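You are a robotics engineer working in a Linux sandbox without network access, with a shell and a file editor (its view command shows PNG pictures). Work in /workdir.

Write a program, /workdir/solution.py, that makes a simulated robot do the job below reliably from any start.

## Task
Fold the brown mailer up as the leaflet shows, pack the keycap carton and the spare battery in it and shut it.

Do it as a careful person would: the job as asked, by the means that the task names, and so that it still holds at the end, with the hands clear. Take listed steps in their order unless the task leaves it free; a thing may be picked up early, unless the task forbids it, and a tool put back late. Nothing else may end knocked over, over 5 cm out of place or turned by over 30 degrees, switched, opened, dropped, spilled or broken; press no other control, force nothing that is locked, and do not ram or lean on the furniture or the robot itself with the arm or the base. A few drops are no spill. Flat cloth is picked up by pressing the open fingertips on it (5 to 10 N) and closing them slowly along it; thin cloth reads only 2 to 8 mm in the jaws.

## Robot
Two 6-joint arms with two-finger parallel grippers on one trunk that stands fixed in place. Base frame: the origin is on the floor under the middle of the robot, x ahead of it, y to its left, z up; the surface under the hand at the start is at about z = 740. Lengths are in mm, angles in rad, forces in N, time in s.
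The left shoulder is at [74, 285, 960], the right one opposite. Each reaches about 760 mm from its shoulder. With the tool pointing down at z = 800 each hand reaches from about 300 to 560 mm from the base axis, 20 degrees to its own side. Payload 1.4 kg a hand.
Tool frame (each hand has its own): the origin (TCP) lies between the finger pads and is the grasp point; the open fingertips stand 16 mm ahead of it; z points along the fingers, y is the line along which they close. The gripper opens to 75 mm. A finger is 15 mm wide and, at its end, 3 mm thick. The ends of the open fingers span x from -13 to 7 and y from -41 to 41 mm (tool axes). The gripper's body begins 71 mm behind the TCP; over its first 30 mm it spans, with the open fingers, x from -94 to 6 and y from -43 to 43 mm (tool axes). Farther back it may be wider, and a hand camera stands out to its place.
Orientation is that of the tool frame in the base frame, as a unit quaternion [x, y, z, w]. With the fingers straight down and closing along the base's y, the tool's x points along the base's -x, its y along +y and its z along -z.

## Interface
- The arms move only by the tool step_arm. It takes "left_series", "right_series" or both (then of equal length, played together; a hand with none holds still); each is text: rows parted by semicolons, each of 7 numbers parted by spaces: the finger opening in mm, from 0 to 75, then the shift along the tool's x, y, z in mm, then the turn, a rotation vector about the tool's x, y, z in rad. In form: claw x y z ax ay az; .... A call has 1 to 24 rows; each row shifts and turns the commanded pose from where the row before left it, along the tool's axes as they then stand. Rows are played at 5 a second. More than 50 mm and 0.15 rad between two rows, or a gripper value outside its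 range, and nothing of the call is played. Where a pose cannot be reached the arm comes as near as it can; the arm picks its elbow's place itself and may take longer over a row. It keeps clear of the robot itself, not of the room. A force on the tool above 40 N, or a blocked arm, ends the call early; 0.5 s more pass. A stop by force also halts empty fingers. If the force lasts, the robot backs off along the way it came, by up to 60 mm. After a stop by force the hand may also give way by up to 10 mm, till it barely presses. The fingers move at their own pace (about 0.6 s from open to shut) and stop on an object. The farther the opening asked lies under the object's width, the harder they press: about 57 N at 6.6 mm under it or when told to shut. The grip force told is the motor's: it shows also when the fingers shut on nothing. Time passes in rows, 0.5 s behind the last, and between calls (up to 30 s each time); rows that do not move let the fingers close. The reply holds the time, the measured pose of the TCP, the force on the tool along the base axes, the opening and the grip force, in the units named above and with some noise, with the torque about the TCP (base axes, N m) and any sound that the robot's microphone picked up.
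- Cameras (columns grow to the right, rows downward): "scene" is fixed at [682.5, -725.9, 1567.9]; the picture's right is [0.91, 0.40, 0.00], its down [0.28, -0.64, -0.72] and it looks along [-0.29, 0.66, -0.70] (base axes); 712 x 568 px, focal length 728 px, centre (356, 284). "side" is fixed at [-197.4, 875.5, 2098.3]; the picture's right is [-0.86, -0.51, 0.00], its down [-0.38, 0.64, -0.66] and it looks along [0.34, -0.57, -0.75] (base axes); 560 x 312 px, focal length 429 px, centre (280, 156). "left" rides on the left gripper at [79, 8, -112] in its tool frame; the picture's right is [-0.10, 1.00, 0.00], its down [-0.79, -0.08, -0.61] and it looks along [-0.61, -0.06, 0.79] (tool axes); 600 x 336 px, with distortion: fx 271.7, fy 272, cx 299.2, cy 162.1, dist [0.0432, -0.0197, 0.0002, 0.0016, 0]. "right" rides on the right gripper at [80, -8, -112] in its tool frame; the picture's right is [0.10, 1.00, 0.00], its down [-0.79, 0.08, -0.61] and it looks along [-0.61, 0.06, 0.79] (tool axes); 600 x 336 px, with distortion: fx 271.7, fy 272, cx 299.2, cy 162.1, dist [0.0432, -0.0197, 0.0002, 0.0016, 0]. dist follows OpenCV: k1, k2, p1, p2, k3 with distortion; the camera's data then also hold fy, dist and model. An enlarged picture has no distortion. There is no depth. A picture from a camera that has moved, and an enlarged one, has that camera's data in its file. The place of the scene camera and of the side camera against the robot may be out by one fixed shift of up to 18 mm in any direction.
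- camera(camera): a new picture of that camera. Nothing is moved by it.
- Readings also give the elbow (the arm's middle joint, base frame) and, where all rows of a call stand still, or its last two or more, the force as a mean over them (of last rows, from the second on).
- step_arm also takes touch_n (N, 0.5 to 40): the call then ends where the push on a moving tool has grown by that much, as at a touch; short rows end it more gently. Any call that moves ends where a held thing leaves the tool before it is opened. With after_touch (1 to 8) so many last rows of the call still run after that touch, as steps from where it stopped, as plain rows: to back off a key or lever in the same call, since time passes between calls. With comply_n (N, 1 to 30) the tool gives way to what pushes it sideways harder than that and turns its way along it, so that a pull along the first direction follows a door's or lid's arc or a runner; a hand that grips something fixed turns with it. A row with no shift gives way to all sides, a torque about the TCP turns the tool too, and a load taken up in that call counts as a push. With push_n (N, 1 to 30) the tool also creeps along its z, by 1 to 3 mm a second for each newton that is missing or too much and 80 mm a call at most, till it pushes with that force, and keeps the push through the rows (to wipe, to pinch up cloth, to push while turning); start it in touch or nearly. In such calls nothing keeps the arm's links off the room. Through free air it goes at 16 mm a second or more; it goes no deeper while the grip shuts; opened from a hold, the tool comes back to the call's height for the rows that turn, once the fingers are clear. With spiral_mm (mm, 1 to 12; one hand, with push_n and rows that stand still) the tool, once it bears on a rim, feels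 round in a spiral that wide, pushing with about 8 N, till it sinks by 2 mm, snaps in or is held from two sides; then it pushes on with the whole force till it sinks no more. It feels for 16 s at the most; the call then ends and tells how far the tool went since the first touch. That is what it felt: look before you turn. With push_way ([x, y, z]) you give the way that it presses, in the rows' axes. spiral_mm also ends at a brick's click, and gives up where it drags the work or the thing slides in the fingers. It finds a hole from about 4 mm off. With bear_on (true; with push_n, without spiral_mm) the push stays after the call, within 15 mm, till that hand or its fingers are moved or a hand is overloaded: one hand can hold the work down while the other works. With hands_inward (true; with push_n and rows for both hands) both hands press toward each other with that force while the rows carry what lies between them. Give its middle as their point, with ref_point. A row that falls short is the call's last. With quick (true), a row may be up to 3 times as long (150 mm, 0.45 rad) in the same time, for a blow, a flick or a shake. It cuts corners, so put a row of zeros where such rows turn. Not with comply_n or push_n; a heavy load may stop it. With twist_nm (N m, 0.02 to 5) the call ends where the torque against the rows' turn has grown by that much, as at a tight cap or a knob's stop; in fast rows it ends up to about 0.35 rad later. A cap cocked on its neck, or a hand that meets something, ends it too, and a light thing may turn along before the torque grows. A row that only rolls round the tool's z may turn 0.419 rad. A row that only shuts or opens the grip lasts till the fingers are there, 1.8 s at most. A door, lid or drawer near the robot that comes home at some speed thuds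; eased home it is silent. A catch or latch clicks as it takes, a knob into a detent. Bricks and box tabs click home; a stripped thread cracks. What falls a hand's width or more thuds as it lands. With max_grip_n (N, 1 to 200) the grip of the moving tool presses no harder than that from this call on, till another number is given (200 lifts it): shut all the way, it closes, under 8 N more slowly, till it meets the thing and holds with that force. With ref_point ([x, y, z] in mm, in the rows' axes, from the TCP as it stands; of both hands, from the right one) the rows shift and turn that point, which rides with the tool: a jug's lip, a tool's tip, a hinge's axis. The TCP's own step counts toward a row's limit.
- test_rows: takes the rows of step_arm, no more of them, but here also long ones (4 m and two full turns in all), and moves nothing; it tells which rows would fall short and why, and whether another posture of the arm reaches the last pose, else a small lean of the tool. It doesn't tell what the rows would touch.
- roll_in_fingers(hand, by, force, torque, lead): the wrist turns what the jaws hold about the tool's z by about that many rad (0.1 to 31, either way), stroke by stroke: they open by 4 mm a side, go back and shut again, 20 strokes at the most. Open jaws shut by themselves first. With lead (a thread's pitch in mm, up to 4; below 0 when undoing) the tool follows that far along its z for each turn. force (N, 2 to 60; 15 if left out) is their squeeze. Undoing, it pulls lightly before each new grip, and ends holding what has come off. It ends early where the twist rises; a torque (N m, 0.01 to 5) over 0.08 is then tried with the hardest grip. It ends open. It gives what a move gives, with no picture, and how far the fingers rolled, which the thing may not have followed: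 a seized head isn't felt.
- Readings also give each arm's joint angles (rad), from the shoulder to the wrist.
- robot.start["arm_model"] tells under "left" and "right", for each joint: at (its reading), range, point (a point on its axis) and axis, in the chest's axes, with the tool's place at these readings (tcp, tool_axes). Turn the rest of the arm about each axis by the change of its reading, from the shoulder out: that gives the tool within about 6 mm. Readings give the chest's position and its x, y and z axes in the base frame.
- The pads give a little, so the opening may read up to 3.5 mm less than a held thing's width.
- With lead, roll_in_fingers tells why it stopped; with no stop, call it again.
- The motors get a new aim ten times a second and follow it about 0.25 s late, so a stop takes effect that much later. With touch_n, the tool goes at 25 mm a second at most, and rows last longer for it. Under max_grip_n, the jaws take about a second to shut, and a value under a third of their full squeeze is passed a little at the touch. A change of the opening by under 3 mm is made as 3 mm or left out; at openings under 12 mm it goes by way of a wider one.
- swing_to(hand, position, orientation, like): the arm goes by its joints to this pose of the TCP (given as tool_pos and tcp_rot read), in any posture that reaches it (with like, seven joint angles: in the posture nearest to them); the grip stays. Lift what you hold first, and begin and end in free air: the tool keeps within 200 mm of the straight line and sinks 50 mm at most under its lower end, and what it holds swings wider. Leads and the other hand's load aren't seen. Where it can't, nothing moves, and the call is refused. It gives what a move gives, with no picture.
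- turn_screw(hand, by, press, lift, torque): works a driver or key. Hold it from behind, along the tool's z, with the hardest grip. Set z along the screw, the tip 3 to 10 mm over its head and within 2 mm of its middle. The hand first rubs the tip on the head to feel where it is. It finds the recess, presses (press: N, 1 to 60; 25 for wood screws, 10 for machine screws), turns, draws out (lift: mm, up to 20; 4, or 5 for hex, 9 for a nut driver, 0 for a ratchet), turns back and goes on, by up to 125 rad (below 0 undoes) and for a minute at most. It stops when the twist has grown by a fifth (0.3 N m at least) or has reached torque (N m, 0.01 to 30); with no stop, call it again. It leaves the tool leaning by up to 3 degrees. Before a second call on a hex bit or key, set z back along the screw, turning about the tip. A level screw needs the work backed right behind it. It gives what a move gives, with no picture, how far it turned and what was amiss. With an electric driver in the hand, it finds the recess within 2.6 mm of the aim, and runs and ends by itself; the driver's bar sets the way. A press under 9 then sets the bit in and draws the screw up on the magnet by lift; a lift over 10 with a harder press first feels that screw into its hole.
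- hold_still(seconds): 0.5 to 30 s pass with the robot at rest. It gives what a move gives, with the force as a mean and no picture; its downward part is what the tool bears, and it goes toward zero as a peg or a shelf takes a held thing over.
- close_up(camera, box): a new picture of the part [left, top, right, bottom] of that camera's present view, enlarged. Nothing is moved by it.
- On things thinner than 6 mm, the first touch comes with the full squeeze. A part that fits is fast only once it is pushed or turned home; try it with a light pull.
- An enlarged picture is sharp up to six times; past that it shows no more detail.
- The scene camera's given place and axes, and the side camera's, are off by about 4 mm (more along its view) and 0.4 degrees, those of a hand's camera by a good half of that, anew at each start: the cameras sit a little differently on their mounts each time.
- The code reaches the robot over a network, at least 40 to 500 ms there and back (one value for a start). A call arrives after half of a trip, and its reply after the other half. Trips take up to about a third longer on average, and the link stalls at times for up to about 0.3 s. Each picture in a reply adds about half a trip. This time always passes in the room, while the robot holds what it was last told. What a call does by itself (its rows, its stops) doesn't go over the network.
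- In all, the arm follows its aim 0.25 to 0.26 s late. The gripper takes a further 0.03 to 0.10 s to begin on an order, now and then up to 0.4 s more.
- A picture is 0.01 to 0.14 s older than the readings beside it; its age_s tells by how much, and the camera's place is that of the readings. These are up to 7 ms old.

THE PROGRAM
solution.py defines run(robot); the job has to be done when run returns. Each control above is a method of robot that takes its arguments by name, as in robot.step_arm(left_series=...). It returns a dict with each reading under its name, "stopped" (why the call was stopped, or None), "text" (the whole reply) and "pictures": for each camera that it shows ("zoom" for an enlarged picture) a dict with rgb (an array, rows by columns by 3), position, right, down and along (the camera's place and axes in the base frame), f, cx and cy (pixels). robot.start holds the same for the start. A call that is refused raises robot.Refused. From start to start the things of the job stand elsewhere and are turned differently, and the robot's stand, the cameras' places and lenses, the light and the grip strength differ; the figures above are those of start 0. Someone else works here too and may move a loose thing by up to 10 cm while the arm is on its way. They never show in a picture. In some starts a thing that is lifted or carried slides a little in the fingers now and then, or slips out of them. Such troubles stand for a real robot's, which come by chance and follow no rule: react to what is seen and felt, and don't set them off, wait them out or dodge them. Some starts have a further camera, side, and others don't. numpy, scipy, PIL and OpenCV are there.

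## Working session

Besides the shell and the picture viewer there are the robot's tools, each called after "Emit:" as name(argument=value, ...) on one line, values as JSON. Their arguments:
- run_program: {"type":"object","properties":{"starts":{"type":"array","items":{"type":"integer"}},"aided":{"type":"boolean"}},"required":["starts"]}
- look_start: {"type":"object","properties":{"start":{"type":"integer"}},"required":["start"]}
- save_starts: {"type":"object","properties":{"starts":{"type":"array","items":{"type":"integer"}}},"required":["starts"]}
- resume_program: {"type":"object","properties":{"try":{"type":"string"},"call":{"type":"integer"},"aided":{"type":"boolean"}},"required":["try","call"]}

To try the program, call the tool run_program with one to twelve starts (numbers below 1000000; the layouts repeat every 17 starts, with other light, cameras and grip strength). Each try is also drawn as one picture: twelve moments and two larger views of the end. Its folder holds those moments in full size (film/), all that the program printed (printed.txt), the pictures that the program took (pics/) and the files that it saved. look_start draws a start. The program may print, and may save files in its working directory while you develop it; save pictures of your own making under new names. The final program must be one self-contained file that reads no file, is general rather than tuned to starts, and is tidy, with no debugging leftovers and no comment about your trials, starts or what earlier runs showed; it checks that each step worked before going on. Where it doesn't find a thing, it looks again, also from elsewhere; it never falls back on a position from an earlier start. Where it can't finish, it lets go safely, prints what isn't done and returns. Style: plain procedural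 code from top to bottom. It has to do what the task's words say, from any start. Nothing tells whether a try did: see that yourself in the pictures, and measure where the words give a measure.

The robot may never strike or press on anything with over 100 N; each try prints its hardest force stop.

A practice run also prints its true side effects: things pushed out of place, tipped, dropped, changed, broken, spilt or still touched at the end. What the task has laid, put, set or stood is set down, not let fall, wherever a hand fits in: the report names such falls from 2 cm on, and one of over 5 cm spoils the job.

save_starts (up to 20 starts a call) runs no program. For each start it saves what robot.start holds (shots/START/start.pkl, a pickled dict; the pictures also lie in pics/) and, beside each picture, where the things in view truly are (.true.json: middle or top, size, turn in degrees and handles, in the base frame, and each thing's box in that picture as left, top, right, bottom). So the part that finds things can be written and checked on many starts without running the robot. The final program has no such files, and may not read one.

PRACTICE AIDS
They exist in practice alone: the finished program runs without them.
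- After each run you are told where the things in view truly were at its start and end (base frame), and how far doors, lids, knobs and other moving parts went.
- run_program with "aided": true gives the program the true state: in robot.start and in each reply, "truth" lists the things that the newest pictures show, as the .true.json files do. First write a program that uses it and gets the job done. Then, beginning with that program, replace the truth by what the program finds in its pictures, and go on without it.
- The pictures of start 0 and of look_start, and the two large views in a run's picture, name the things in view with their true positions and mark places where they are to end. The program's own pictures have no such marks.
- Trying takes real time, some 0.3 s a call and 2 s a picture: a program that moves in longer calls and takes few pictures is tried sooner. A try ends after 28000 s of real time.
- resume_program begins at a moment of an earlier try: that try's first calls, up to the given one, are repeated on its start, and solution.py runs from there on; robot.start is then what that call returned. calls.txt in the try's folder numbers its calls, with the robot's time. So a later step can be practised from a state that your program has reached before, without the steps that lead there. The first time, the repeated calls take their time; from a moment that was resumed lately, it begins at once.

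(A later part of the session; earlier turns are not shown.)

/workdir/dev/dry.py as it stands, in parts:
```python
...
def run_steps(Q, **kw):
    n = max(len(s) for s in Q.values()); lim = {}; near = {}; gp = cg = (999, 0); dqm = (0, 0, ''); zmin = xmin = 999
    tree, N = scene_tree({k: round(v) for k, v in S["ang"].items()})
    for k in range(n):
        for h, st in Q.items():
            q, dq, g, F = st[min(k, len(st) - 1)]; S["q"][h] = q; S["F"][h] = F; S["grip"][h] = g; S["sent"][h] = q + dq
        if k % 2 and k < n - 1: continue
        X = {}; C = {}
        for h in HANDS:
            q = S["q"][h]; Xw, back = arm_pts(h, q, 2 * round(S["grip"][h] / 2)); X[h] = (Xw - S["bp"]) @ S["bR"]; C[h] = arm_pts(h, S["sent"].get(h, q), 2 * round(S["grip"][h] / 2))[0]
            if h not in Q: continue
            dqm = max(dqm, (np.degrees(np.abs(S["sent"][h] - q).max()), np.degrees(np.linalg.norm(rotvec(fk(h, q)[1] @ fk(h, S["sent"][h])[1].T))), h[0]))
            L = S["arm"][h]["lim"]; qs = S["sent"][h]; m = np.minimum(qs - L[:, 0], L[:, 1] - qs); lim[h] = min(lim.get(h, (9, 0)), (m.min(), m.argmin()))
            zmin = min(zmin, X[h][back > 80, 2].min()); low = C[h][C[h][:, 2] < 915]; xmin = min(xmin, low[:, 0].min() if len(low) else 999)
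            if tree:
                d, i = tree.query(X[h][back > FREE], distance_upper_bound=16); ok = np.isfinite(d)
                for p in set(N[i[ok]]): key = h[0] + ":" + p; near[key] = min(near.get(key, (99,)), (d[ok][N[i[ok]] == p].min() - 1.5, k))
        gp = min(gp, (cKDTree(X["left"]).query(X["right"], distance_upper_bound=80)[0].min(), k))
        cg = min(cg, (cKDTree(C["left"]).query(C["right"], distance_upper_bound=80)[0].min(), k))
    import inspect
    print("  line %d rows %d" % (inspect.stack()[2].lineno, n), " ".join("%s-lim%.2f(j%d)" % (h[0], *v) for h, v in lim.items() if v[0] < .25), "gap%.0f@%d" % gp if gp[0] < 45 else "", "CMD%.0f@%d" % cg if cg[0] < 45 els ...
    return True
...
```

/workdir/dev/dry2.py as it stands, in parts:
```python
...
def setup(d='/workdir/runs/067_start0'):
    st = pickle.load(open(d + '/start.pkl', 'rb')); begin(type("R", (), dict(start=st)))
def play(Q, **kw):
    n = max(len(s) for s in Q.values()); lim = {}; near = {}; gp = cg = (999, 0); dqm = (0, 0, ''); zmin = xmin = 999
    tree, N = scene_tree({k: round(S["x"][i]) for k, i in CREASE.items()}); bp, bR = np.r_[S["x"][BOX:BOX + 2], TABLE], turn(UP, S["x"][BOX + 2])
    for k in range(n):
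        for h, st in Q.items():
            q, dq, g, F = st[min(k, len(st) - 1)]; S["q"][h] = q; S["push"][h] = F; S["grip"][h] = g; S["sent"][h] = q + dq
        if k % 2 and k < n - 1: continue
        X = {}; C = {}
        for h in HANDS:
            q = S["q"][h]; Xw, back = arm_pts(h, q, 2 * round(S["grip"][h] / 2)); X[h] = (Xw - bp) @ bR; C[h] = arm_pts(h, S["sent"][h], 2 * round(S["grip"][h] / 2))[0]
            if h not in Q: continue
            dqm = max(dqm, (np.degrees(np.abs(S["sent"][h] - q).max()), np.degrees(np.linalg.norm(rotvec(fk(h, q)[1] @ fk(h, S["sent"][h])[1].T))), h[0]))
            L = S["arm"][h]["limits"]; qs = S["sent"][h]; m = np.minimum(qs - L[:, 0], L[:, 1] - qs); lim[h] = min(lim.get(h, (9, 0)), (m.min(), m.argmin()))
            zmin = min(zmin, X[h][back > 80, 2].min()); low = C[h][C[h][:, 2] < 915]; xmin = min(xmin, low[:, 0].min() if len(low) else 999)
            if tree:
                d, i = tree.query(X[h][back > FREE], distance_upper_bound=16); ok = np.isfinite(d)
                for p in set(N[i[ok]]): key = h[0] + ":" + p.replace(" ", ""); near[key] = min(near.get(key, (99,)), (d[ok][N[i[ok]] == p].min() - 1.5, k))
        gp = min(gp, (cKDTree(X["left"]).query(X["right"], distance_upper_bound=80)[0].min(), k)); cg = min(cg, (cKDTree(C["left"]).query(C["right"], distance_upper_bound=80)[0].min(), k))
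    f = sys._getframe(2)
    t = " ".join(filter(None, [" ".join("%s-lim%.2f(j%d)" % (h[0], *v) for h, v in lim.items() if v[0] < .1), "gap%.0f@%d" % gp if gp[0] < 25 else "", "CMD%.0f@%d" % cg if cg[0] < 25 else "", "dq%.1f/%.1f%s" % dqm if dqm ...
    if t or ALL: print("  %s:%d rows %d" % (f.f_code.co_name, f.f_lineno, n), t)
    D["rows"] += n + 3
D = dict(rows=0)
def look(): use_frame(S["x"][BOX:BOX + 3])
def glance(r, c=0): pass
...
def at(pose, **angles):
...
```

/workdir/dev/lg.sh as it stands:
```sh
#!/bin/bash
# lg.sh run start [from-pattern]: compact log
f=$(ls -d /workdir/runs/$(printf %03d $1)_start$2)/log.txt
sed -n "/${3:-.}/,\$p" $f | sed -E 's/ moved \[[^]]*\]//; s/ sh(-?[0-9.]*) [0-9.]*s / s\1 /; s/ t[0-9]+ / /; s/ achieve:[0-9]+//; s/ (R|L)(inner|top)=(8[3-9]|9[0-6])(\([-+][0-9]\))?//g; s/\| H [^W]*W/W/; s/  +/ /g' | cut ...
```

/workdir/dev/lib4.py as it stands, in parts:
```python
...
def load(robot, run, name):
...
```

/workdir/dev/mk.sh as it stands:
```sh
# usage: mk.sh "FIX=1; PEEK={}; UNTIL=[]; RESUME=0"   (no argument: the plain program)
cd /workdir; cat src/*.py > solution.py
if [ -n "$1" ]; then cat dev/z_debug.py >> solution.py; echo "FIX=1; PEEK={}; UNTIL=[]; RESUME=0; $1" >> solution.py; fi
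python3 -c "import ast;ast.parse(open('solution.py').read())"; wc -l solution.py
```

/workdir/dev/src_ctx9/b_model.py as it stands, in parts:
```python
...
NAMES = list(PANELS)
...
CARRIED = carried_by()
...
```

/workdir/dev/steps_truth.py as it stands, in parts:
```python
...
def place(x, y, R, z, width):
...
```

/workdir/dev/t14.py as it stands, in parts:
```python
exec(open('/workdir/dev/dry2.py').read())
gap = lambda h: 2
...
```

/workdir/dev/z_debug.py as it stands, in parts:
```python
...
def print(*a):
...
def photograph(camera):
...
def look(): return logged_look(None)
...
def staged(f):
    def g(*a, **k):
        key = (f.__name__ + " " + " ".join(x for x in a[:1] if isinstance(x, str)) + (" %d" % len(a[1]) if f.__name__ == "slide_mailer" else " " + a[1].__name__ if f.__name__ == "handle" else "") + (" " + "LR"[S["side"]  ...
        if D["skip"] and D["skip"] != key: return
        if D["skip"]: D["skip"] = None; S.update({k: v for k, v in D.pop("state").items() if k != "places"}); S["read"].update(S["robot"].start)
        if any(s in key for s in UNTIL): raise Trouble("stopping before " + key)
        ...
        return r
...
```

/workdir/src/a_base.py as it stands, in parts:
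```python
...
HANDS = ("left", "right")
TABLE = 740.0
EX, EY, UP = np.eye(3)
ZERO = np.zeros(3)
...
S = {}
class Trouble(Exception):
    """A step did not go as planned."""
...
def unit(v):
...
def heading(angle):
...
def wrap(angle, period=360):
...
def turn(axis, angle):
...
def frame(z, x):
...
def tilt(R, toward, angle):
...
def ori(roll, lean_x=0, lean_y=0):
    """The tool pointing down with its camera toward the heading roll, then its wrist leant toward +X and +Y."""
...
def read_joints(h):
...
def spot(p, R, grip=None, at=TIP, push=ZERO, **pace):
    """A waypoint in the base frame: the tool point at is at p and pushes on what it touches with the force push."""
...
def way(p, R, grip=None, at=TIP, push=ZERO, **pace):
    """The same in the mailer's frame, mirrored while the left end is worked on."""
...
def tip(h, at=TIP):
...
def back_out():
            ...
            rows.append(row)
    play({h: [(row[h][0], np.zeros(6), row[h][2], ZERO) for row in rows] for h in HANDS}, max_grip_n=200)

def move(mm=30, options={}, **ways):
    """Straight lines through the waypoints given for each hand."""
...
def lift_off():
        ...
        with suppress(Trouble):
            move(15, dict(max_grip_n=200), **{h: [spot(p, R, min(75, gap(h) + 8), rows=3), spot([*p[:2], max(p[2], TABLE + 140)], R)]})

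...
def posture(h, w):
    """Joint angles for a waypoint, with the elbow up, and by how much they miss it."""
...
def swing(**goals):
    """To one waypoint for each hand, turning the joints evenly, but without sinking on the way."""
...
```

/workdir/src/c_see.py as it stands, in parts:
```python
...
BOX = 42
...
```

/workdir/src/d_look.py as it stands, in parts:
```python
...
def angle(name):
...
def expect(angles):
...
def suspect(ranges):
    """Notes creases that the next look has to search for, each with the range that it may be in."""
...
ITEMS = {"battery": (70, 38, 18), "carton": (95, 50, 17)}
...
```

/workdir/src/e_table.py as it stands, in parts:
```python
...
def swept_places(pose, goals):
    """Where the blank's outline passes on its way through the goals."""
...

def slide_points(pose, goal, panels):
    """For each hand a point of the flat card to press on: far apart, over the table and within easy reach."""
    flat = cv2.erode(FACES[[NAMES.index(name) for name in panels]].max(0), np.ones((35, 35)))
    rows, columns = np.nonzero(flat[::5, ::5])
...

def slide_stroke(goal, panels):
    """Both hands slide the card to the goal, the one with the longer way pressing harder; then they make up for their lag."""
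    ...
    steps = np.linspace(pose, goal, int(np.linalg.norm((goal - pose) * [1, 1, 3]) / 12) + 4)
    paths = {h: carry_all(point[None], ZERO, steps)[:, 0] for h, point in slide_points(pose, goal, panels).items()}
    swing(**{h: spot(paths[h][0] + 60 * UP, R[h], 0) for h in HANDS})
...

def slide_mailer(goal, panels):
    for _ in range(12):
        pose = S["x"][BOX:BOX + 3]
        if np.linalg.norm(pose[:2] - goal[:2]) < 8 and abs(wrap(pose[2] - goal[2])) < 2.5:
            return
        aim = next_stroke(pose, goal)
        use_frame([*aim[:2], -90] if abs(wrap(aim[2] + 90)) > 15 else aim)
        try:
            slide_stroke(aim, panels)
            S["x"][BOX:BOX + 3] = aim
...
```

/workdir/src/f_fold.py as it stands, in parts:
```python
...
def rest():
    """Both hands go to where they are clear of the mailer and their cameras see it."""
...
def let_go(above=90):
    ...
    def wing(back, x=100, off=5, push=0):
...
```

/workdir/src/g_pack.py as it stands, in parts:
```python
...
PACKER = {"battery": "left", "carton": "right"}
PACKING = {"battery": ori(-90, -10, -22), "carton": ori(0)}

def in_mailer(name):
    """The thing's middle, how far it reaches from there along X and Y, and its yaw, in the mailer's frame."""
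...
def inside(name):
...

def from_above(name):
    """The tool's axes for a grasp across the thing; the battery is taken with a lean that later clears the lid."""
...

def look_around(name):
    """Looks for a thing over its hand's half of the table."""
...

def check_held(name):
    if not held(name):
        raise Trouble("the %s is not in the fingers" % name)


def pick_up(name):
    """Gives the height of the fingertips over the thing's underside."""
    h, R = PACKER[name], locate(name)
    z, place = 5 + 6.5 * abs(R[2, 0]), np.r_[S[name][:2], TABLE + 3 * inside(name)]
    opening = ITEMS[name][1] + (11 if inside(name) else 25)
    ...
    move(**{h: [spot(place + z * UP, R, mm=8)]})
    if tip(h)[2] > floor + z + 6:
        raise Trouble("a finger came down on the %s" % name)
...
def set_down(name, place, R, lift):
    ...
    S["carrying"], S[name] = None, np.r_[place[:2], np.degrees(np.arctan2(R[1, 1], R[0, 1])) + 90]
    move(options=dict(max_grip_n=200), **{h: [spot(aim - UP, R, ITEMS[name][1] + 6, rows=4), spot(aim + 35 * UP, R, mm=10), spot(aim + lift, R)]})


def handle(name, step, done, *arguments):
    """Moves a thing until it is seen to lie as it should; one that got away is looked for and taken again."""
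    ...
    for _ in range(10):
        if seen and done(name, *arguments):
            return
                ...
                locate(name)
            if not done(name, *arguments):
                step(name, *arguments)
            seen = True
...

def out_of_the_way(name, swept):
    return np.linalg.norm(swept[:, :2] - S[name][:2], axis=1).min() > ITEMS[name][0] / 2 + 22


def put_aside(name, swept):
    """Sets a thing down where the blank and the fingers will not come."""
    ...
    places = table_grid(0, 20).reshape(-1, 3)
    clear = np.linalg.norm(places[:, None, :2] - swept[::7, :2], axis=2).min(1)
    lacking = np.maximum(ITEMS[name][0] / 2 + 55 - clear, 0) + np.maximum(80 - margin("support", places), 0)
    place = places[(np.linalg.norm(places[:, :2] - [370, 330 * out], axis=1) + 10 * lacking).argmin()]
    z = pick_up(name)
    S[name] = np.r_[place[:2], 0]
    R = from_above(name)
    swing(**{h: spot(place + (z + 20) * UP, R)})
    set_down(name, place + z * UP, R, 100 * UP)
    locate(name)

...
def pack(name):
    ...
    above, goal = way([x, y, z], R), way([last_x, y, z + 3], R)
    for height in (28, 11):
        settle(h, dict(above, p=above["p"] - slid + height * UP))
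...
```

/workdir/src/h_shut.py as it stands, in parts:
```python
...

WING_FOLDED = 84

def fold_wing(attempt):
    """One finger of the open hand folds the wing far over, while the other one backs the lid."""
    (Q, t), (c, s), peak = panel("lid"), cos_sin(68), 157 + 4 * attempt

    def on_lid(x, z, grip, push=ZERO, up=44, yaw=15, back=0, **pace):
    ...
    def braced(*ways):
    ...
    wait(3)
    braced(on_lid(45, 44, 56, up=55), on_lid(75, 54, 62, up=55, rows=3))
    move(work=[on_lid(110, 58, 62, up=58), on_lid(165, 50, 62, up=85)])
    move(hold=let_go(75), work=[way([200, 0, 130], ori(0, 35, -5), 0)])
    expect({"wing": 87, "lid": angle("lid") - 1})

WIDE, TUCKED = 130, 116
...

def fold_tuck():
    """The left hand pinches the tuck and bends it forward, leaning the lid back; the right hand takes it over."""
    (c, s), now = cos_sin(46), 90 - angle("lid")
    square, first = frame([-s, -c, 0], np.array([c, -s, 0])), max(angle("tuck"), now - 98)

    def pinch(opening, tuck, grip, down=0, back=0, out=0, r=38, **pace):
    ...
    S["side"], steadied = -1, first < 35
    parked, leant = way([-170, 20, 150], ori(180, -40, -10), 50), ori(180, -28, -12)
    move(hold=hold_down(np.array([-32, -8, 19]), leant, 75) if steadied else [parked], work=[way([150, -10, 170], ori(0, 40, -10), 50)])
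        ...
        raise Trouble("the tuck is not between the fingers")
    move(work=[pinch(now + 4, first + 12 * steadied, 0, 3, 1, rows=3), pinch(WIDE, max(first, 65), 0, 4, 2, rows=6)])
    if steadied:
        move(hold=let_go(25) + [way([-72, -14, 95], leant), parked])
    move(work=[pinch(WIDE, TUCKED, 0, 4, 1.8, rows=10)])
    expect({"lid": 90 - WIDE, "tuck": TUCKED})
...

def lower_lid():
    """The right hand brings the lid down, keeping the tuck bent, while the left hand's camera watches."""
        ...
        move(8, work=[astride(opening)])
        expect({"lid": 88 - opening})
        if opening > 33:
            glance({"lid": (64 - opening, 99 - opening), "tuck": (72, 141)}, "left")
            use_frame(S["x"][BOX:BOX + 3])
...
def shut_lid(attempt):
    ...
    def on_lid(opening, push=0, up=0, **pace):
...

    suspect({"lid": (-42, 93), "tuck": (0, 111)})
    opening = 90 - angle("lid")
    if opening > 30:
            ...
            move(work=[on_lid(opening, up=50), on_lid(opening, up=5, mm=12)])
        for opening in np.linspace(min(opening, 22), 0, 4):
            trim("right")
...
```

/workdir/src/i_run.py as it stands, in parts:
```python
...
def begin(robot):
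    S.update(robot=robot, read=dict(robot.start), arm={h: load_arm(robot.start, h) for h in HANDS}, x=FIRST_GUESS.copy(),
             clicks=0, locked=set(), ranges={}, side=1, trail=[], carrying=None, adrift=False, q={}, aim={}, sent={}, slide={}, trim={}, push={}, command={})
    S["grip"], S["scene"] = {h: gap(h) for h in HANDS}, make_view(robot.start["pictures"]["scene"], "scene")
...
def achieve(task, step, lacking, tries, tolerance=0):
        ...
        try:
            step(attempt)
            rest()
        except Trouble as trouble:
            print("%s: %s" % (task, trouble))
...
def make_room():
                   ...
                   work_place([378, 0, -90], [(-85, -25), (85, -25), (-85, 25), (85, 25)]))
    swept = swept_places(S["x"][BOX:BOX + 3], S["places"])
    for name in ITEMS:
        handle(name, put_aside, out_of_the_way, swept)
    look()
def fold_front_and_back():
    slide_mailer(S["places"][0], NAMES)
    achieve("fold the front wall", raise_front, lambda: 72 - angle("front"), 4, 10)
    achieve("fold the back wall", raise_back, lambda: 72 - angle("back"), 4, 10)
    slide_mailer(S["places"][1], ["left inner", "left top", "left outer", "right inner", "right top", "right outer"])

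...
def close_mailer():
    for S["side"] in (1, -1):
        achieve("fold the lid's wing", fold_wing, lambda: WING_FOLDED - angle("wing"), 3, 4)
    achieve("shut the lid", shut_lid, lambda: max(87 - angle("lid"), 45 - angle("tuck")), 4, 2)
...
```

```bash
cd /workdir; cat > dev/t17.py <<'E'
exec(open('/workdir/dev/dry2.py').read())
import inspect
gap = lambda h: 2
base = open('/workdir/src/h_shut.py').read(); base = base[base.index("def fold_tuck"):base.index("def lower_lid")]
base = base[:base.index("    move(work=[pinch(WIDE, TUCKED, 0, 4, 1.8")]
s = open('/workdir/dev/dry2.py').read(); s = s[s.index("def play"):s.index("D = dict")].replace("cg[0] < 25", "cg[0] < 45").replace("gp[0] < 25", "gp[0] < 45"); exec(s)
V = {"base": {}, "t50": {"max(first, 65)": "max(first, 52)"},
 "out": {"let_go(25) + [way([-72, -14, 95], leant), parked]": "[S['hold'], way([-46, -12, 30], ori(180, -30, -14)), way([-58, -16, 70], ori(180, -32, -16)), way([-100, -14, 110], ori(180, -32, -16)), parked]"},
 "front": {"ori(180, -28, -12)": "ori(180, -28, -18)", "let_go(25) + [way([-72, -14, 95], leant), parked]": "[S['hold'], way([-46, -12, 30], leant), way([-58, -16, 70], leant), way([-100, -14, 110], leant), parked]"},
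 "roll": {"ori(180, -28, -12)": "ori(195, -28, -14)", "let_go(25) + [way([-72, -14, 95], leant), parked]": "[S['hold'], way([-46, -12, 30], leant), way([-58, -16, 70], leant), way([-100, -14, 110], leant), parked]"},
 "roll2": {"ori(180, -28, -12)": "ori(168, -28, -14)", "let_go(25) + [way([-72, -14, 95], leant), parked]": "[S['hold'], way([-46, -12, 30], leant), way([-58, -16, 70], leant), way([-100, -14, 110], leant), parked]"},
}
for name, rep in V.items():
    t = base
    for a, b in rep.items(): assert a in t; t = t.replace(a, b)
    exec(t)
    for pose, lid in (([378,0,-90], -22), ([380,-3,-91], -16)):
        setup(); at(pose); expect({n:90 for n in NAMES[1:]}); expect({"lid":lid,"tuck":0}); S["side"]=1; rest(); print(name, lid, end=" "); fold_tuck(); print()
E
python3 dev/t17.py | grep -v '^$' | cut -c1-120
```

```text
base -22   fold_tuck:16 rows 8 l:tuck 0@2
  fold_tuck:19 rows 9 gap34@8 l:tuck -1@8
  fold_tuck:21 rows 13 gap27@6 CMD17@4
base -16   fold_tuck:14 rows 13 r:rightwing 4@6
  fold_tuck:15 rows 11 gap41@10
  fold_tuck:16 rows 8 l:tuck -0@4
  fold_tuck:19 rows 9 gap35@8 l:tuck -1@6
  fold_tuck:21 rows 13 gap27@6 CMD16@4 r:rightwing 3@4
t50 -22   fold_tuck:16 rows 8 l:tuck 0@2
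  fold_tuck:19 rows 9 l:tuck -1@4
  fold_tuck:21 rows 13 CMD41@6
t50 -16   fold_tuck:14 rows 13 r:rightwing 4@6
  fold_tuck:15 rows 11 gap41@10
  fold_tuck:16 rows 8 l:tuck -0@4
  fold_tuck:19 rows 9 l:tuck -1@4
  fold_tuck:21 rows 13 CMD41@6 r:rightwing 3@4
out -22   fold_tuck:16 rows 8 l:tuck 0@2
  fold_tuck:19 rows 9 gap34@8 l:tuck -1@8
  fold_tuck:21 rows 12 gap34@0 CMD30@2 r:righttop 6@4
out -16   fold_tuck:14 rows 13 r:rightwing 4@6
  fold_tuck:15 rows 11 gap41@10
  fold_tuck:16 rows 8 l:tuck -0@4
  fold_tuck:19 rows 9 gap35@8 l:tuck -1@6
  fold_tuck:21 rows 12 gap35@0 CMD30@2 r:righttop 6@4
front -22   fold_tuck:14 rows 13 r:front 6@8
  fold_tuck:16 rows 8 l:tuck 0@2
  fold_tuck:19 rows 9 l:tuck -1@8
  fold_tuck:21 rows 12 CMD36@4 r:front 6@0
front -16   fold_tuck:14 rows 13 r:front 6@8
  fold_tuck:16 rows 8 l:tuck -0@4
  fold_tuck:19 rows 9 l:tuck -1@6
  fold_tuck:21 rows 12 CMD36@4 r:front 6@0
roll -22   fold_tuck:16 rows 8 l:tuck 0@2
  fold_tuck:19 rows 9 gap32@8 l:tuck -1@8
  fold_tuck:21 rows 12 gap32@0 CMD30@2 r:righttop 6@4
roll -16   fold_tuck:14 rows 13 r:rightwing 3@6
  fold_tuck:15 rows 11 gap38@10
  fold_tuck:16 rows 8 gap42@0 l:tuck -0@4
  fold_tuck:19 rows 9 gap32@8 l:tuck -1@6
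  fold_tuck:21 rows 12 gap32@0 CMD30@2 r:rightwing 1@4 r:righttop 6@4
roll2 -22   fold_tuck:16 rows 8 l:tuck 0@2
  fold_tuck:19 rows 9 l:tuck -1@8
  fold_tuck:21 rows 13 CMD36@4 r:rightinner 4@4 r:righttop 5@4
roll2 -16   fold_tuck:14 rows 15 r:rightwing 5@8
  fold_tuck:16 rows 8 l:tuck -0@4
  fold_tuck:19 rows 9 l:tuck -1@6
  fold_tuck:21 rows 13 CMD35@4 r:rightinner 4@4 r:righttop 5@4
```

```bash
cd /workdir; W=130 dev/lg.sh 82 7 "slide_mailer  17" | head -16; sed -n 72,100p runs/082_start7/calls.txt | tr '\n' ';'; echo; W=130 dev/lg.sh 82 12 "slide_mailer  17" | head -14;  sed -n 70,82p runs/082_start12/calls.txt | tr '\n' ';'; ls runs/082_start7/film
```

```text
== slide_mailer 17 #51 t82
 look4 #62 slide_mailer:954 s0.70 box [411 -24 -42] err [1.2 0.7 0.1] 
 look5 #71 slide_mailer:954 s0.71 box [354 -96 -42] err [1. 0.2 0.5] 
 look6 #81 slide_mailer:954 s0.69 box [362 -84 -57] err [0.8 1.6 0.5] 
 #84 stopped in row 8 (right hand): the force on the tool passed its limit at 40 N (the readings are from after the stop); the com
sliding the mailer: stopped in row 8 (right hand): the force on the tool passed its limit at 40 N (the readings are from after the
 anchored [-2. 1. -2.] [-2. -1. -1.] -> [-1. 0. -1.] [ 3. 2. -1.]
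 look7 #93 slide_mailer:954 s0.72 box [362 -84 -58] err [ 0.7 -0.1 -0.1] 
 #96 stopped in row 17 (left hand): the force on the tool passed its limit at 40 N (the readings are from after the stop); the com
sliding the mailer: stopped in row 17 (left hand): the force on the tool passed its limit at 40 N (the readings are from after the
 anchored [ 0. 3. -3.] [ 0. -1. -1.] -> [ 2. -1. -1.] [ 5. 2. -1.]
 look8 #105 slide_mailer:954 s0.73 box [337 -67 -80] err [0.8 0.5 0.7] 
 look9 #116 slide_mailer:954 s0.70 box [337 -63 -91] err [ 1.5 -0.1 -0.1] 
 look10 #126 slide_mailer:954 s0.69 box [334 -60 -94] err [ 0.8 -0. 0.8] 
== achieve fold the front wall R #126 t219
 look11 #135 raise_front:1046 s0.13 box [335 -61 -93] err [-1.9 1.8 -0.7] front=56 W 61 -83 48 (-1.2 5.0 -0.3) g62 lag 6 5 -1
72 125.1 s step_arm;73 127.3 s step_arm;74 131.0 s step_arm;75 132.5 s step_arm;76 134.0 s step_arm;77 136.8 s step_arm;78 138.7 s step_arm;79 139.1 s camera;80 139.7 s camera;81 140.3 s close_up;82 143.0 s step_arm;83 145.1 s step_arm;84 147.5 s step_arm;85 151.0 s step_arm;86 154.3 s step_arm;87 156.4 s step_arm;88 157.8 s step_arm;89 158.9 s swing_to;90 160.0 s swing_to;91 160.4 s camera;92 161.0 s camera;93 161.6 s close_up;94 164.3 s step_arm;95 166.4 s step_arm;96 170.6 s step_arm;97 174.2 s step_arm;98 177.5 s step_arm;99 179.2 s step_arm;100 180.6 s step_arm;
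== slide_mailer 17 #30 t37
 lag [0. 5. 1.] [ 1. -3. -2.]
 look1 #38 slide_mailer:954 s0.65 box [ 415 -122 6] err [ 0.4 -1. -0.7] 
 lag [ 2. -1. -1.] [ 4. -1. 3.]
 look2 #49 slide_mailer:954 s0.69 box [ 395 -120 -20] err [-0.1 -1.7 -0.7] 
 look3 #57 slide_mailer:954 s0.58 box [359 -98 -53] err [-0.7 -1.1 -0.8] 
 look4 #66 slide_mailer:954 s0.59 box [370 -82 -64] err [-0.2 -0.2 -0.2] 
 look5 #74 slide_mailer:954 s0.64 box [351 -65 -85] err [-0.9 -0.7 -0.4] 
 #77 stopped in row 8 (right hand): the force on the tool passed its limit at 40 N (the readings are from after the stop); the com
sliding the mailer: stopped in row 8 (right hand): the force on the tool passed its limit at 40 N (the readings are from after the
 anchored [-1. 2. -2.] [-4. -1. -2.] -> [-0. -0. -1.] [ 1. 2. -2.]
 look6 #86 slide_mailer:954 s0.64 box [350 -64 -87] err [ 0.8 -1.3 -0.1] 
 look7 #96 slide_mailer:954 s0.72 box [340 -61 -93] err [ 0.7 -0.9 -0.7] 
== achieve fold the front wall R #96 t139
70 107.4 s step_arm;71 108.9 s step_arm;72 109.0 s camera;73 109.2 s camera;74 109.4 s close_up;75 111.5 s step_arm;76 113.3 s step_arm;77 115.4 s step_arm;78 118.7 s step_arm;79 122.0 s step_arm;80 123.2 s step_arm;81 124.3 s step_arm;82 125.1 s swing_to;00_0s.png
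01_34s.png
02_75s.png
03_102s.png
04_147s.png
05_213s.png
06_305s.png
07_441s.png
08_606s.png
09_711s.png
10_831s.png
11_927s.png
```

```bash
cd /workdir; cat > dev/t18.py <<'E'
exec(open('/workdir/dev/dry2.py').read())
def play(Q, **kw):
    for h, st in Q.items():
        for q, dq, g, F in st:
            L = S["arm"][h]["limits"]; m = np.minimum(q + dq - L[:, 0], L[:, 1] - q - dq)
            if m.min() < D["lim"][0]: D["lim"] = (m.min(), h[0], m.argmin(), sys._getframe(2).f_lineno)
            S["q"][h] = q; S["push"][h] = F; S["grip"][h] = g; S["sent"][h] = q + dq
def go(f, *a):
    D["lim"] = (9,)
    try: f(*a); t = "" if D["lim"][0] > -0.02 else "%s%d lim %.2f %s j%d @%d" % (f.__name__, S["side"], *D["lim"])
    except Trouble as e: t = "%s%d %s" % (f.__name__, S["side"], [(x.name, x.lineno) for x in __import__("traceback").extract_tb(e.__traceback__) if x.name not in ("move", "straight", "<dictcomp>", "go", "braced")][-1:])
    for h in HANDS: resync(h)
    swing(work=way([115, -20, 145], ori(-15, 14, -5), 0), hold=way([-115, -20, 145], ori(195, -14, -5), 0))
    if t: print("   ", t)
gap = lambda h: 2; held = lambda n: True; photograph = lambda c: None
def fit_item(v, n, p, b=0): return (np.array(p, float) if abs(p[2]) < 400 else np.r_[p[:2], 0 if n == "battery" else 90]), 1
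def true_joints(h): return S["q"].get(h, read_joints(h))
def resync(h):
    S["slide"][h], S["trim"][h], S["push"][h] = np.zeros(6), np.zeros(6), ZERO; S["q"][h] = S["aim"][h] = S["sent"][h] = read_joints(h)
for d in eval(sys.argv[1]):
    print(d); setup(); S["support"] = S["room"] = np.full((180, 300), 500.); S["aside"] = {}
    at(np.add([338, -60, -95], d)); rest(); go(raise_front, 0); go(raise_back, 0); at(np.add([378, 0, -90], d)); rest()
    for S["side"] in (1, -1): go(fold_ears, 0)
    expect({"front": 72, "back": 63})
    for S["side"] in (1, -1): go(build_side, 0); expect({"outer": 51, "top": 52, "inner": 62}); go(build_side, 1)
    expect({n: 90 for n in NAMES[1:]}); expect({"lid": -20, "tuck": 0, "left wing": 0, "right wing": 0})
    S["battery"], S["carton"] = np.array([370, 330, 0.]), np.array([370, -330, 0.]); S["locked"] = {"left inner"}
    for n, S["side"] in zip(ITEMS, (-1, 1)): go(pack, n)
    for S["side"] in (1, -1): go(fold_wing, 0)
    go(shut_lid, 0)
E
time python3 dev/t18.py '[(0,0,0),(9,0,6),(0,0,4),(0,0,-4),(12,0,0),(-12,0,0),(0,15,0),(0,-15,0),(25,0,0),(-25,0,0),(0,40,0),(0,-40,0),(0,0,9),(0,0,-9)]'
```

```text
(0, 0, 0)Traceback (most recent call last):
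  File "/workdir/dev/t18.py", line 22, in <module>
    at(np.add([338, -60, -95], d)); rest(); go(raise_front, 0); go(raise_back, 0); at(np.add([378, 0, -90], d)); rest()
                                    ~~~~^^
  File "solution.py", line 974, in rest
    move(work=[way([115, -20, 145], ori(-15, 14, -5), 0)], hold=[way([-115, -20, 145], ori(195, -14, -5), 0)])
    ~~~~^^^^^^^^^^^^^^^^^^^^^^^^^^^^^^^^^^^^^^^^^^^^^^^^^^^^^^^^^^^^^^^^^^^^^^^^^^^^^^^^^^^^^^^^^^^^^^^^^^^^^^
  File "solution.py", line 305, in move
    play({hand(role): straight(hand(role), path, mm) for role, path in ways.items()}, **options)
    ~~~~^^^^^^^^^^^^^^^^^^^^^^^^^^^^^^^^^^^^^^^^^^^^^^^^^^^^^^^^^^^^^^^^^^^^^^^^^^^^^^^^^^^^^^^^
  File "/workdir/dev/t18.py", line 6, in play
    if m.min() < D["lim"][0]: D["lim"] = (m.min(), h[0], m.argmin(), sys._getframe(2).f_lineno)
                 ~^^^^^^^
KeyError: 'lim'

real	0m0.376s
user	0m0.517s
sys	0m0.045s
```

```bash
cd /workdir; sed -i 's/^for d in eval/D["lim"] = (9,)\nfor d in eval/' dev/t18.py; time python3 dev/t18.py '[(0,0,0),(9,0,6),(0,0,4),(0,0,-4),(12,0,0),(-12,0,0),(0,15,0),(0,-15,0),(25,0,0),(-25,0,0),(0,40,0),(0,-40,0),(0,0,9),(0,0,-9)]' 2>&1 | cut -c1-120; bash dev/mk.sh >/dev/null
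```

```text
(0, 0, 0)
(9, 0, 6)
    fold_ears1 [('fold_ears', 1145)]
    build_side1 [('straighten_walls', 1166)]
(0, 0, 4)
    build_side1 [('straighten_walls', 1166)]
(0, 0, -4)
(12, 0, 0)
    build_side1 [('straighten_walls', 1166)]
    build_side-1 [('straighten_walls', 1166)]
(-12, 0, 0)
(0, 15, 0)
(0, -15, 0)
(25, 0, 0)
    build_side1 [('straighten_walls', 1166)]
    build_side-1 [('straighten_walls', 1166)]
(-25, 0, 0)
(0, 40, 0)
    build_side1 [('straighten_walls', 1167)]
(0, -40, 0)
(0, 0, 9)
    fold_ears1 [('fold_ears', 1145)]
    build_side1 [('straighten_walls', 1166)]
(0, 0, -9)
    fold_ears-1 [('fold_ears', 1145)]
real	0m15.802s
user	0m15.941s
sys	0m0.064s
```

```bash
cd /workdir; sed -n '1145p;1166,1167p' solution.py
```

```text
            move(work=[behind(wall, *stroke) for stroke in strokes[:2]])
        move(work=[way([200, 40, 110], ori(0, 35, 5)), wing(now, 190, 25), wing(now, 100, 25)])
        move(12, work=[wing(now), wing(max(now, 78), push=0.5), wing(92, push=1.5), wing(75), wing(75, 190)])
```

```bash
cd /workdir; ls shots | tr '\n' ' '; python3 - <<'E'
import json,glob,numpy as np
for k in sorted(int(x.split('/')[-1]) for x in glob.glob('/workdir/shots/*') if x.split('/')[-1].isdigit()):
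    T={}
    for f in glob.glob('/workdir/shots/%d/pics/*.true.json'%k):
        d=json.load(open(f)); d=d if isinstance(d,list) else d.get('things',d)
        for t in d: T[t['name']]=t
    o=[]
    for n,b in (("spare battery",(60,300)),("keycap carton",(60,-300))):
        if n in T:
            c=np.array(T[n]['centre'][:2]); v=c-b; a=(T[n]['yaw']-np.degrees(np.arctan2(v[1],v[0]))+90)%180-90
            o.append("%s %s d%.0f a%.0f"%(n[:5],c.astype(int),np.linalg.norm(v),a))
    print(k,*o)
E
```

```text
0 1 10 11 12 13 14 15 16 2 3 4 5 6 7 8 9 0 spare [322 237] d269 a-13 keyca [ 335 -398] d292 a15
1 spare [287 200] d248 a87 keyca [ 379 -470] d361 a65
2 spare [436 187] d393 a80 keyca [ 435 -382] d384 a38
3 spare [291 126] d289 a7 keyca [ 299 -404] d261 a-80
4 spare [323 326] d264 a49 keyca [ 401 -377] d350 a32
5 spare [529 231] d474 a82 keyca [ 457 -424] d416 a-81
6 spare [382 221] d332 a-48 keyca [ 518 -314] d458 a31
7 spare [399 402] d354 a0 keyca [ 408 -300] d348 a61
8 spare [389 332] d331 a-78 keyca [ 391 -317] d331 a62
9 spare [586 277] d527 a-58 keyca [ 447 -461] d419 a-24
10 spare [177 440] d182 a6 keyca [558 -89] d541 a-49
11 spare [235 229] d189 a81 keyca [ 354 -374] d303 a68
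12 spare [499 344] d441 a12 keyca [ 546 -409] d498 a61
13 spare [402 226] d350 a2 keyca [ 502 -425] d459 a33
14 spare [358 290] d298 a23 keyca [ 491 -503] d476 a53
15 spare [424 203] d377 a-5 keyca [ 330 -410] d292 a33
16 spare [260 241] d209 a37 keyca [ 431 -441] d397 a42
```

```bash
cd /workdir; python3 - <<'E'
def sub(p, *pairs):
    s=open('src/'+p).read()
    for a,b in pairs:
        assert s.count(a)==1,(p,a,s.count(a)); s=s.replace(a,b)
    open('src/'+p,'w').write(s)
open('dev/sub.py','w').write('''def sub(p, *pairs):
    s=open('/workdir/src/'+p).read()
    for a,b in pairs:
        assert s.count(a)==1,(p,a,s.count(a)); s=s.replace(a,b)
    open('/workdir/src/'+p,'w').write(s)
''')
sub('a_base.py',
 ("for row in rows] for h in HANDS}, max_grip_n=200)","for row in rows] for h in HANDS})"),
 ("move(15, dict(max_grip_n=200), **{h:","move(15, **{h:"))
sub('f_fold.py',
 ("""    move(work=[way([115, -20, 145], ori(-15, 14, -5), 0)], hold=[way([-115, -20, 145], ori(195, -14, -5), 0)])""",
  """    move(options=dict(max_grip_n=200), work=[way([115, -20, 145], ori(-15, 14, -5), 0)], hold=[way([-115, -20, 145], ori(195, -14, -5), 0)])"""),
 ("wing(now, 190, 25), wing(now, 100, 25)","wing(now, 150, 20), wing(now, 100, 20)"),
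 ("wing(75), wing(75, 190)]","wing(75), wing(75, 165)]"))
sub('h_shut.py',
 ("WING_FOLDED = 84","WING_FOLDED = 87"),
 ("157 + 4 * attempt","160 + 4 * attempt"),
 ("""    braced(on_lid(45, 44, 56, up=55), on_lid(75, 54, 62, up=55, rows=3))
    move(work=[on_lid(110, 58, 62, up=58), on_lid(165, 50, 62, up=85)])""",
  """    braced(on_lid(42, 48, 60, up=55), on_lid(62, 63, 72, up=55, rows=3))
    move(work=[on_lid(110, 68, 72, up=58), on_lid(165, 56, 66, up=85)])"""),
 ('expect({"wing": 87, "lid"','expect({"wing": 90, "lid"'),
 ('max(angle("tuck"), now - 98)','np.clip(angle("tuck"), now - 98, now - 14)'),
 ("max(first, 65)","max(first, 54)"),
 ("""        expect({"lid": 88 - opening})
""","""        expect({"lid": 88 - opening})
        suspect({"lid": (-42, max(95 - opening, 20))})
"""),
 ("""    suspect({"lid": (-42, 93), "tuck": (0, 111)})
""","""    suspect({"lid": (-42, 45), "tuck": (0, 111)})
"""),
 ("""        for opening in np.linspace(min(opening, 22), 0, 4):""","""        suspect({"lid": (-42, 93)})
        for opening in np.linspace(min(opening, 22), 0, 4):"""))
s=open('src/g_pack.py').read()
a=s.index("def from_above"); b=s.index("def look_around")
s=s[:a]+'''def from_above(name, leans=None):
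    """The tool's axes for a grasp across the thing; the hand leans more than it is to be packed with only to reach farther."""
    h, pose, options = PACKER[name], S[name], []
    if inside(name):
        return turn(UP, wrap(in_mailer(name)[2] - 90 * (name == "battery"), 180)) @ way(ZERO, PACKING[name])["R"]
    beyond = np.r_[pose[:2] + 15 * unit(pose[:2] - S["arm"][h]["points"][0, :2]), TABLE]
    for lean in leans or (LEAN[name], 32, 45):
        for end in (heading(pose[2]), -heading(pose[2])):
            R = tilt(frame(-UP, end), end, lean)
            q, miss = posture(h, spot(beyond, R))
            options.append((abs(q[5]) + miss + 4 * (lean != LEAN[name]) + lean / 30 + max(0, 230 - pose[0] - 150 * end[0]) / 30, R))
    return min(options, key=lambda option: option[0])[1]


'''+s[b:]
open('src/g_pack.py','w').write(s)
sub('g_pack.py',
 ('''PACKING = {"battery": ori(-90, -10, -22), "carton": ori(0)}''','''LEAN = {"battery": 22, "carton": 0}
PACKING = {"battery": ori(-90, -10, -LEAN["battery"]), "carton": ori(0)}'''),
 ('''"""Gives the height of the fingertips over the thing's underside."""''','''"""Gives the height of the fingertips over the thing's underside, and the hand's lean."""'''),
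 ("z, place = 5 + 6.5","z, place = 3 + 6.5"),
 ("if tip(h)[2] > floor + z + 6:","if tip(h)[2] > floor + z + 7:"),
 ("""    check_held(name)
    return z
""","""    check_held(name)
    return z, np.degrees(np.arcsin(-R[2, 0]))
"""),
 ("""    check_held(name)
    S["carrying"], S[name] = None""","""    check_held(name)
    if tip(h)[2] > place[2] + 16:
        raise Trouble("the %s has come down on something" % name)
    S["carrying"], S[name] = None"""),
 ("move(options=dict(max_grip_n=200), **{h: [spot(aim - UP, R, ITEMS","move(**{h: [spot(aim - UP, R, ITEMS"),
 ("def handle(name, step, done, *arguments):","def handle(name, step, done):"),
 ("if seen and done(name, *arguments):","if seen and done(name):"),
 ("""            if not done(name, *arguments):
                step(name, *arguments)""","""            if not done(name):
                step(name)"""),
 ('''def out_of_the_way(name, swept):
    return np.linalg.norm(swept[:, :2]''','''def out_of_the_way(name):
    return np.linalg.norm(S["swept"][:, :2]'''),
 ("def put_aside(name, swept):","def put_aside(name, grasp=None):"),
 ("places[:, None, :2] - swept[::7, :2]",'places[:, None, :2] - S["swept"][::7, :2]'),
 ("""    z = pick_up(name)
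    S[name] = np.r_[place[:2], 0]
    R = from_above(name)""","""    z, lean = grasp or pick_up(name)
    S[name] = np.r_[place[:2], 0]
    R = from_above(name, [lean])"""),
 ("""    z = pick_up(name)
    if not was_inside:
        swing(work=way([190, -10, z + 20], R))
        move(work=[way([175, -10, z + 76], R), way([x, y - 4, z + 76], R)])
    check_held(name)
    seen, clarity = fit_item([photograph(h)], name, tip(h), tip(h)[2] - TABLE - z)""",
  """    z, lean = pick_up(name)
    if lean > LEAN[name] + 5:
        return put_aside(name, (z, lean))
    if not was_inside:
        swing(work=way([190, -10, z + 20], R))
        move(work=[way([175, -10, z + 90], R), way([x, y - 4, z + 90], R)])
    check_held(name)
    seen, clarity = fit_item([look()[HANDS.index(h)]], name, tip(h), tip(h)[2] - TABLE - z)"""),
 ("""    for height in (28, 11):""","""    for height in (28, 11) if was_inside else (85, 28, 11):"""))
sub('e_table.py',
 ("def slide_points(pose, goal, panels):","def slide_points(pose, goal):"),
 ("FACES[[NAMES.index(name) for name in panels]].max(0)",'FACES[(CARRIED * abs(S["x"][BOX + 3:])).max(1) < 8].max(0)'),
 ("def slide_stroke(goal, panels):","def slide_stroke(goal):"),
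 ("slide_points(pose, goal, panels).items()","slide_points(pose, goal).items()"),
 ("""def slide_mailer(goal, panels):
    for _ in range(12):
        pose = S["x"][BOX:BOX + 3]
        if np.linalg.norm(pose[:2] - goal[:2]) < 8 and abs(wrap(pose[2] - goal[2])) < 2.5:
            return
""","""def slide_mailer(goal):
    \"\"\"Brings the mailer to its work place, and back there when it has strayed, as long as its side flaps lie flat.\"\"\"
    slack, S["place"] = 1.7 if goal is S["place"] else 1, goal
    for _ in range(12):
        pose, raised = S["x"][BOX:BOX + 3], max(angle("left outer"), angle("right outer")) > 8
        if raised or np.linalg.norm(pose[:2] - goal[:2]) < 8 * slack and abs(wrap(pose[2] - goal[2])) < 2.5 * slack:
            return
"""),
 ("slide_stroke(aim, panels)","slide_stroke(aim)"))
sub('i_run.py',
 ("trail=[], carrying=None,","trail=[], place=None, carrying=None,"),
 ("""            return
        try:
            step(attempt)""","""            return
        slide_mailer(S["place"])
        try:
            step(attempt)"""),
 ("""    swept = swept_places(S["x"][BOX:BOX + 3], S["places"])""","""    S["swept"] = swept_places(S["x"][BOX:BOX + 3], S["places"])"""),
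 ("out_of_the_way, swept)","out_of_the_way)"),
 ("""slide_mailer(S["places"][0], NAMES)""","""slide_mailer(S["places"][0])"""),
 ("""slide_mailer(S["places"][1], ["left inner", "left top", "left outer", "right inner", "right top", "right outer"])""","""slide_mailer(S["places"][1])"""),
 ('''lambda: WING_FOLDED - angle("wing"), 3, 4)''','''lambda: WING_FOLDED - angle("wing"), 4, 4)'''))
s=open('dev/z_debug.py').read()
s=s.replace('''(" %d" % len(a[1]) if f.__name__ == "slide_mailer" else''','''(" %d" % (17 if a[0] is S.get("places", [0])[0] else 6) if f.__name__ == "slide_mailer" else''')
s=s.replace('''    def g(*a, **k):
''','''    def g(*a, **k):
        if f.__name__ == "slide_mailer" and sys._getframe(1).f_code.co_name == "achieve": return f(*a)
''')
s=s.replace('''S.update({k: v for k, v in D.pop("state").items() if k != "places"});''','''S.update({k: v for k, v in D.pop("state").items() if k not in ("places", "place")}); S["place"] = None if f.__name__ == "slide_mailer" else S["places"][not any(w in key for w in ("front wall", "back wall"))];''')
open('dev/z_debug.py','w').write(s)
E
python3 dev/t18.py '[(0,0,0),(0,0,4),(12,0,0),(25,0,0),(0,40,0)]' 2>&1 | cut -c1-120; sed -i 's/^def look(): use_frame(S\["x"\]\[BOX:BOX + 3\])/def look(): use_frame(S["x"][BOX:BOX + 3]); return [None] * 3/' dev/dry2.py;  python3 dev/t4.py 2>&1 | sed -n '/^pack -1/,/^shut_lid/p' | cut -c1-140
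```

```text
(0, 0, 0)
Traceback (most recent call last):
  File "/workdir/dev/t18.py", line 29, in <module>
    for n, S["side"] in zip(ITEMS, (-1, 1)): go(pack, n)
                                             ~~^^^^^^^^^
  File "/workdir/dev/t18.py", line 10, in go
    try: f(*a); t = "" if D["lim"][0] > -0.02 else "%s%d lim %.2f %s j%d @%d" % (f.__name__, S["side"], *D["lim"])
         ~^^^^
  File "solution.py", line 1420, in pack
TypeError: 'NoneType' object is not subscriptable
pack -1
  locate:1307 rows 11 x171
  settle:318 rows 2 l:leftinner 6@1
  settle:318 rows 1 l:leftinner 6@0
  set_down:1348 rows 3 l:leftinner 4@2
  set_down:1353 rows 10 l:leftinner -1@4
pack 1
  set_down:1348 rows 3 r:leftinner 5@2
  set_down:1353 rows 10 r:leftinner 5@0
fold_wing 1
  braced:1450 rows 14 r:rightwing -0@2
  braced:1450 rows 15 r:rightwing -1@10 r:tuck -1@12 r:lid -1@12
  braced:1450 rows 7 r:rightwing -1@2 r:lid 1@0 r:tuck 2@0
  fold_wing:1462 rows 5 r:rightwing -0@0
fold_wing -1
  braced:1450 rows 14 l:leftwing -0@2
  braced:1450 rows 15 l:leftwing -1@10 l:tuck -1@12 l:lid -1@12
  braced:1450 rows 7 l:leftwing -1@2 l:lid 1@0 l:tuck 2@0
  fold_wing:1462 rows 5 l:leftwing -0@0
shut_lid -1
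```

```bash
cd /workdir; python3 dev/t18.py '[(0,0,0),(0,0,4),(12,0,0),(25,0,0),(0,40,0)]' 2>&1 | cut -c1-120; cat > dev/t19.py <<'E'
exec(open('/workdir/dev/dry2.py').read())
gap = lambda h: 2; held = lambda n: True; photograph = lambda c: None
def fit_item(v, n, p, b=0): return (np.array(p, float) if abs(p[2]) < 400 else np.r_[p[:2], 0 if n == "battery" else 90]), 1
for n, pose in (("battery",(586,277,-62)),("carton",(558,-89,154)),("carton",(546,-409,48)),("carton",(491,-503,28)),("battery",(177,440,56)),("battery",(235,229,59)),("battery",(529,231,74)),("carton",(600,-300,70))):
    setup(); at([450,0,-90]); rest(); S["support"] = S["room"] = np.full((180, 300), 500.); S["swept"] = np.zeros((20,3)); S[n] = np.array(pose, float); S["side"] = 1 if n == "carton" else -1
    print(n, pose, "lean %.0f" % np.degrees(np.arcsin(-from_above(n)[2,0])), end=" "); go(put_aside, n)
E
python3 dev/t19.py | cut -c1-130; cat dev/mk.sh; grep -n "FIX *=" dev/*.py dev/mk.sh | head
```

```text
(0, 0, 0)
(0, 0, 4)
    build_side1 [('straighten_walls', 1168)]
(12, 0, 0)
    build_side1 [('straighten_walls', 1169)]
    build_side-1 [('straighten_walls', 1169)]
(25, 0, 0)
    build_side1 [('straighten_walls', 1168)]
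    build_side-1 [('straighten_walls', 1168)]
(0, 40, 0)
battery (586, 277, -62) lean 22 put_aside -1
  locate:1307 rows 2 x160
carton (558, -89, 154) lean 32 put_aside 1
carton (546, -409, 48) lean -0 put_aside 1
  pick_up:1332 rows 1 r-lim0.09(j3)
carton (491, -503, 28) lean -0 put_aside 1
battery (177, 440, 56) lean 22 put_aside -1
  locate:1307 rows 19 x48
  pick_up:1332 rows 2 x61
  settle:318 rows 5 x75
  pick_up:1334 rows 4 x75
  pick_up:1337 rows 7 x75
  pick_up:1340 rows 3 x75
  put_aside:1397 rows 8 x85
  locate:1307 rows 2 x160
battery (235, 229, 59) lean 22 put_aside -1
  TROUBLE the left arm cannot reach [('put_aside', 1394), ('pick_up', 1329)]
battery (529, 231, 74) lean 22 put_aside -1
  locate:1307 rows 2 x160
carton (600, -300, 70) lean 32 put_aside 1
# usage: mk.sh "FIX=1; PEEK={}; UNTIL=[]; RESUME=0"   (no argument: the plain program)
cd /workdir; cat src/*.py > solution.py
if [ -n "$1" ]; then cat dev/z_debug.py >> solution.py; echo "FIX=1; PEEK={}; UNTIL=[]; RESUME=0; $1" >> solution.py; fi
python3 -c "import ast;ast.parse(open('solution.py').read())"; wc -l solution.py
dev/mk.sh:1:# usage: mk.sh "FIX=1; PEEK={}; UNTIL=[]; RESUME=0"   (no argument: the plain program)
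dev/mk.sh:3:if [ -n "$1" ]; then cat dev/z_debug.py >> solution.py; echo "FIX=1; PEEK={}; UNTIL=[]; RESUME=0; $1" >> solution.py; fi
```

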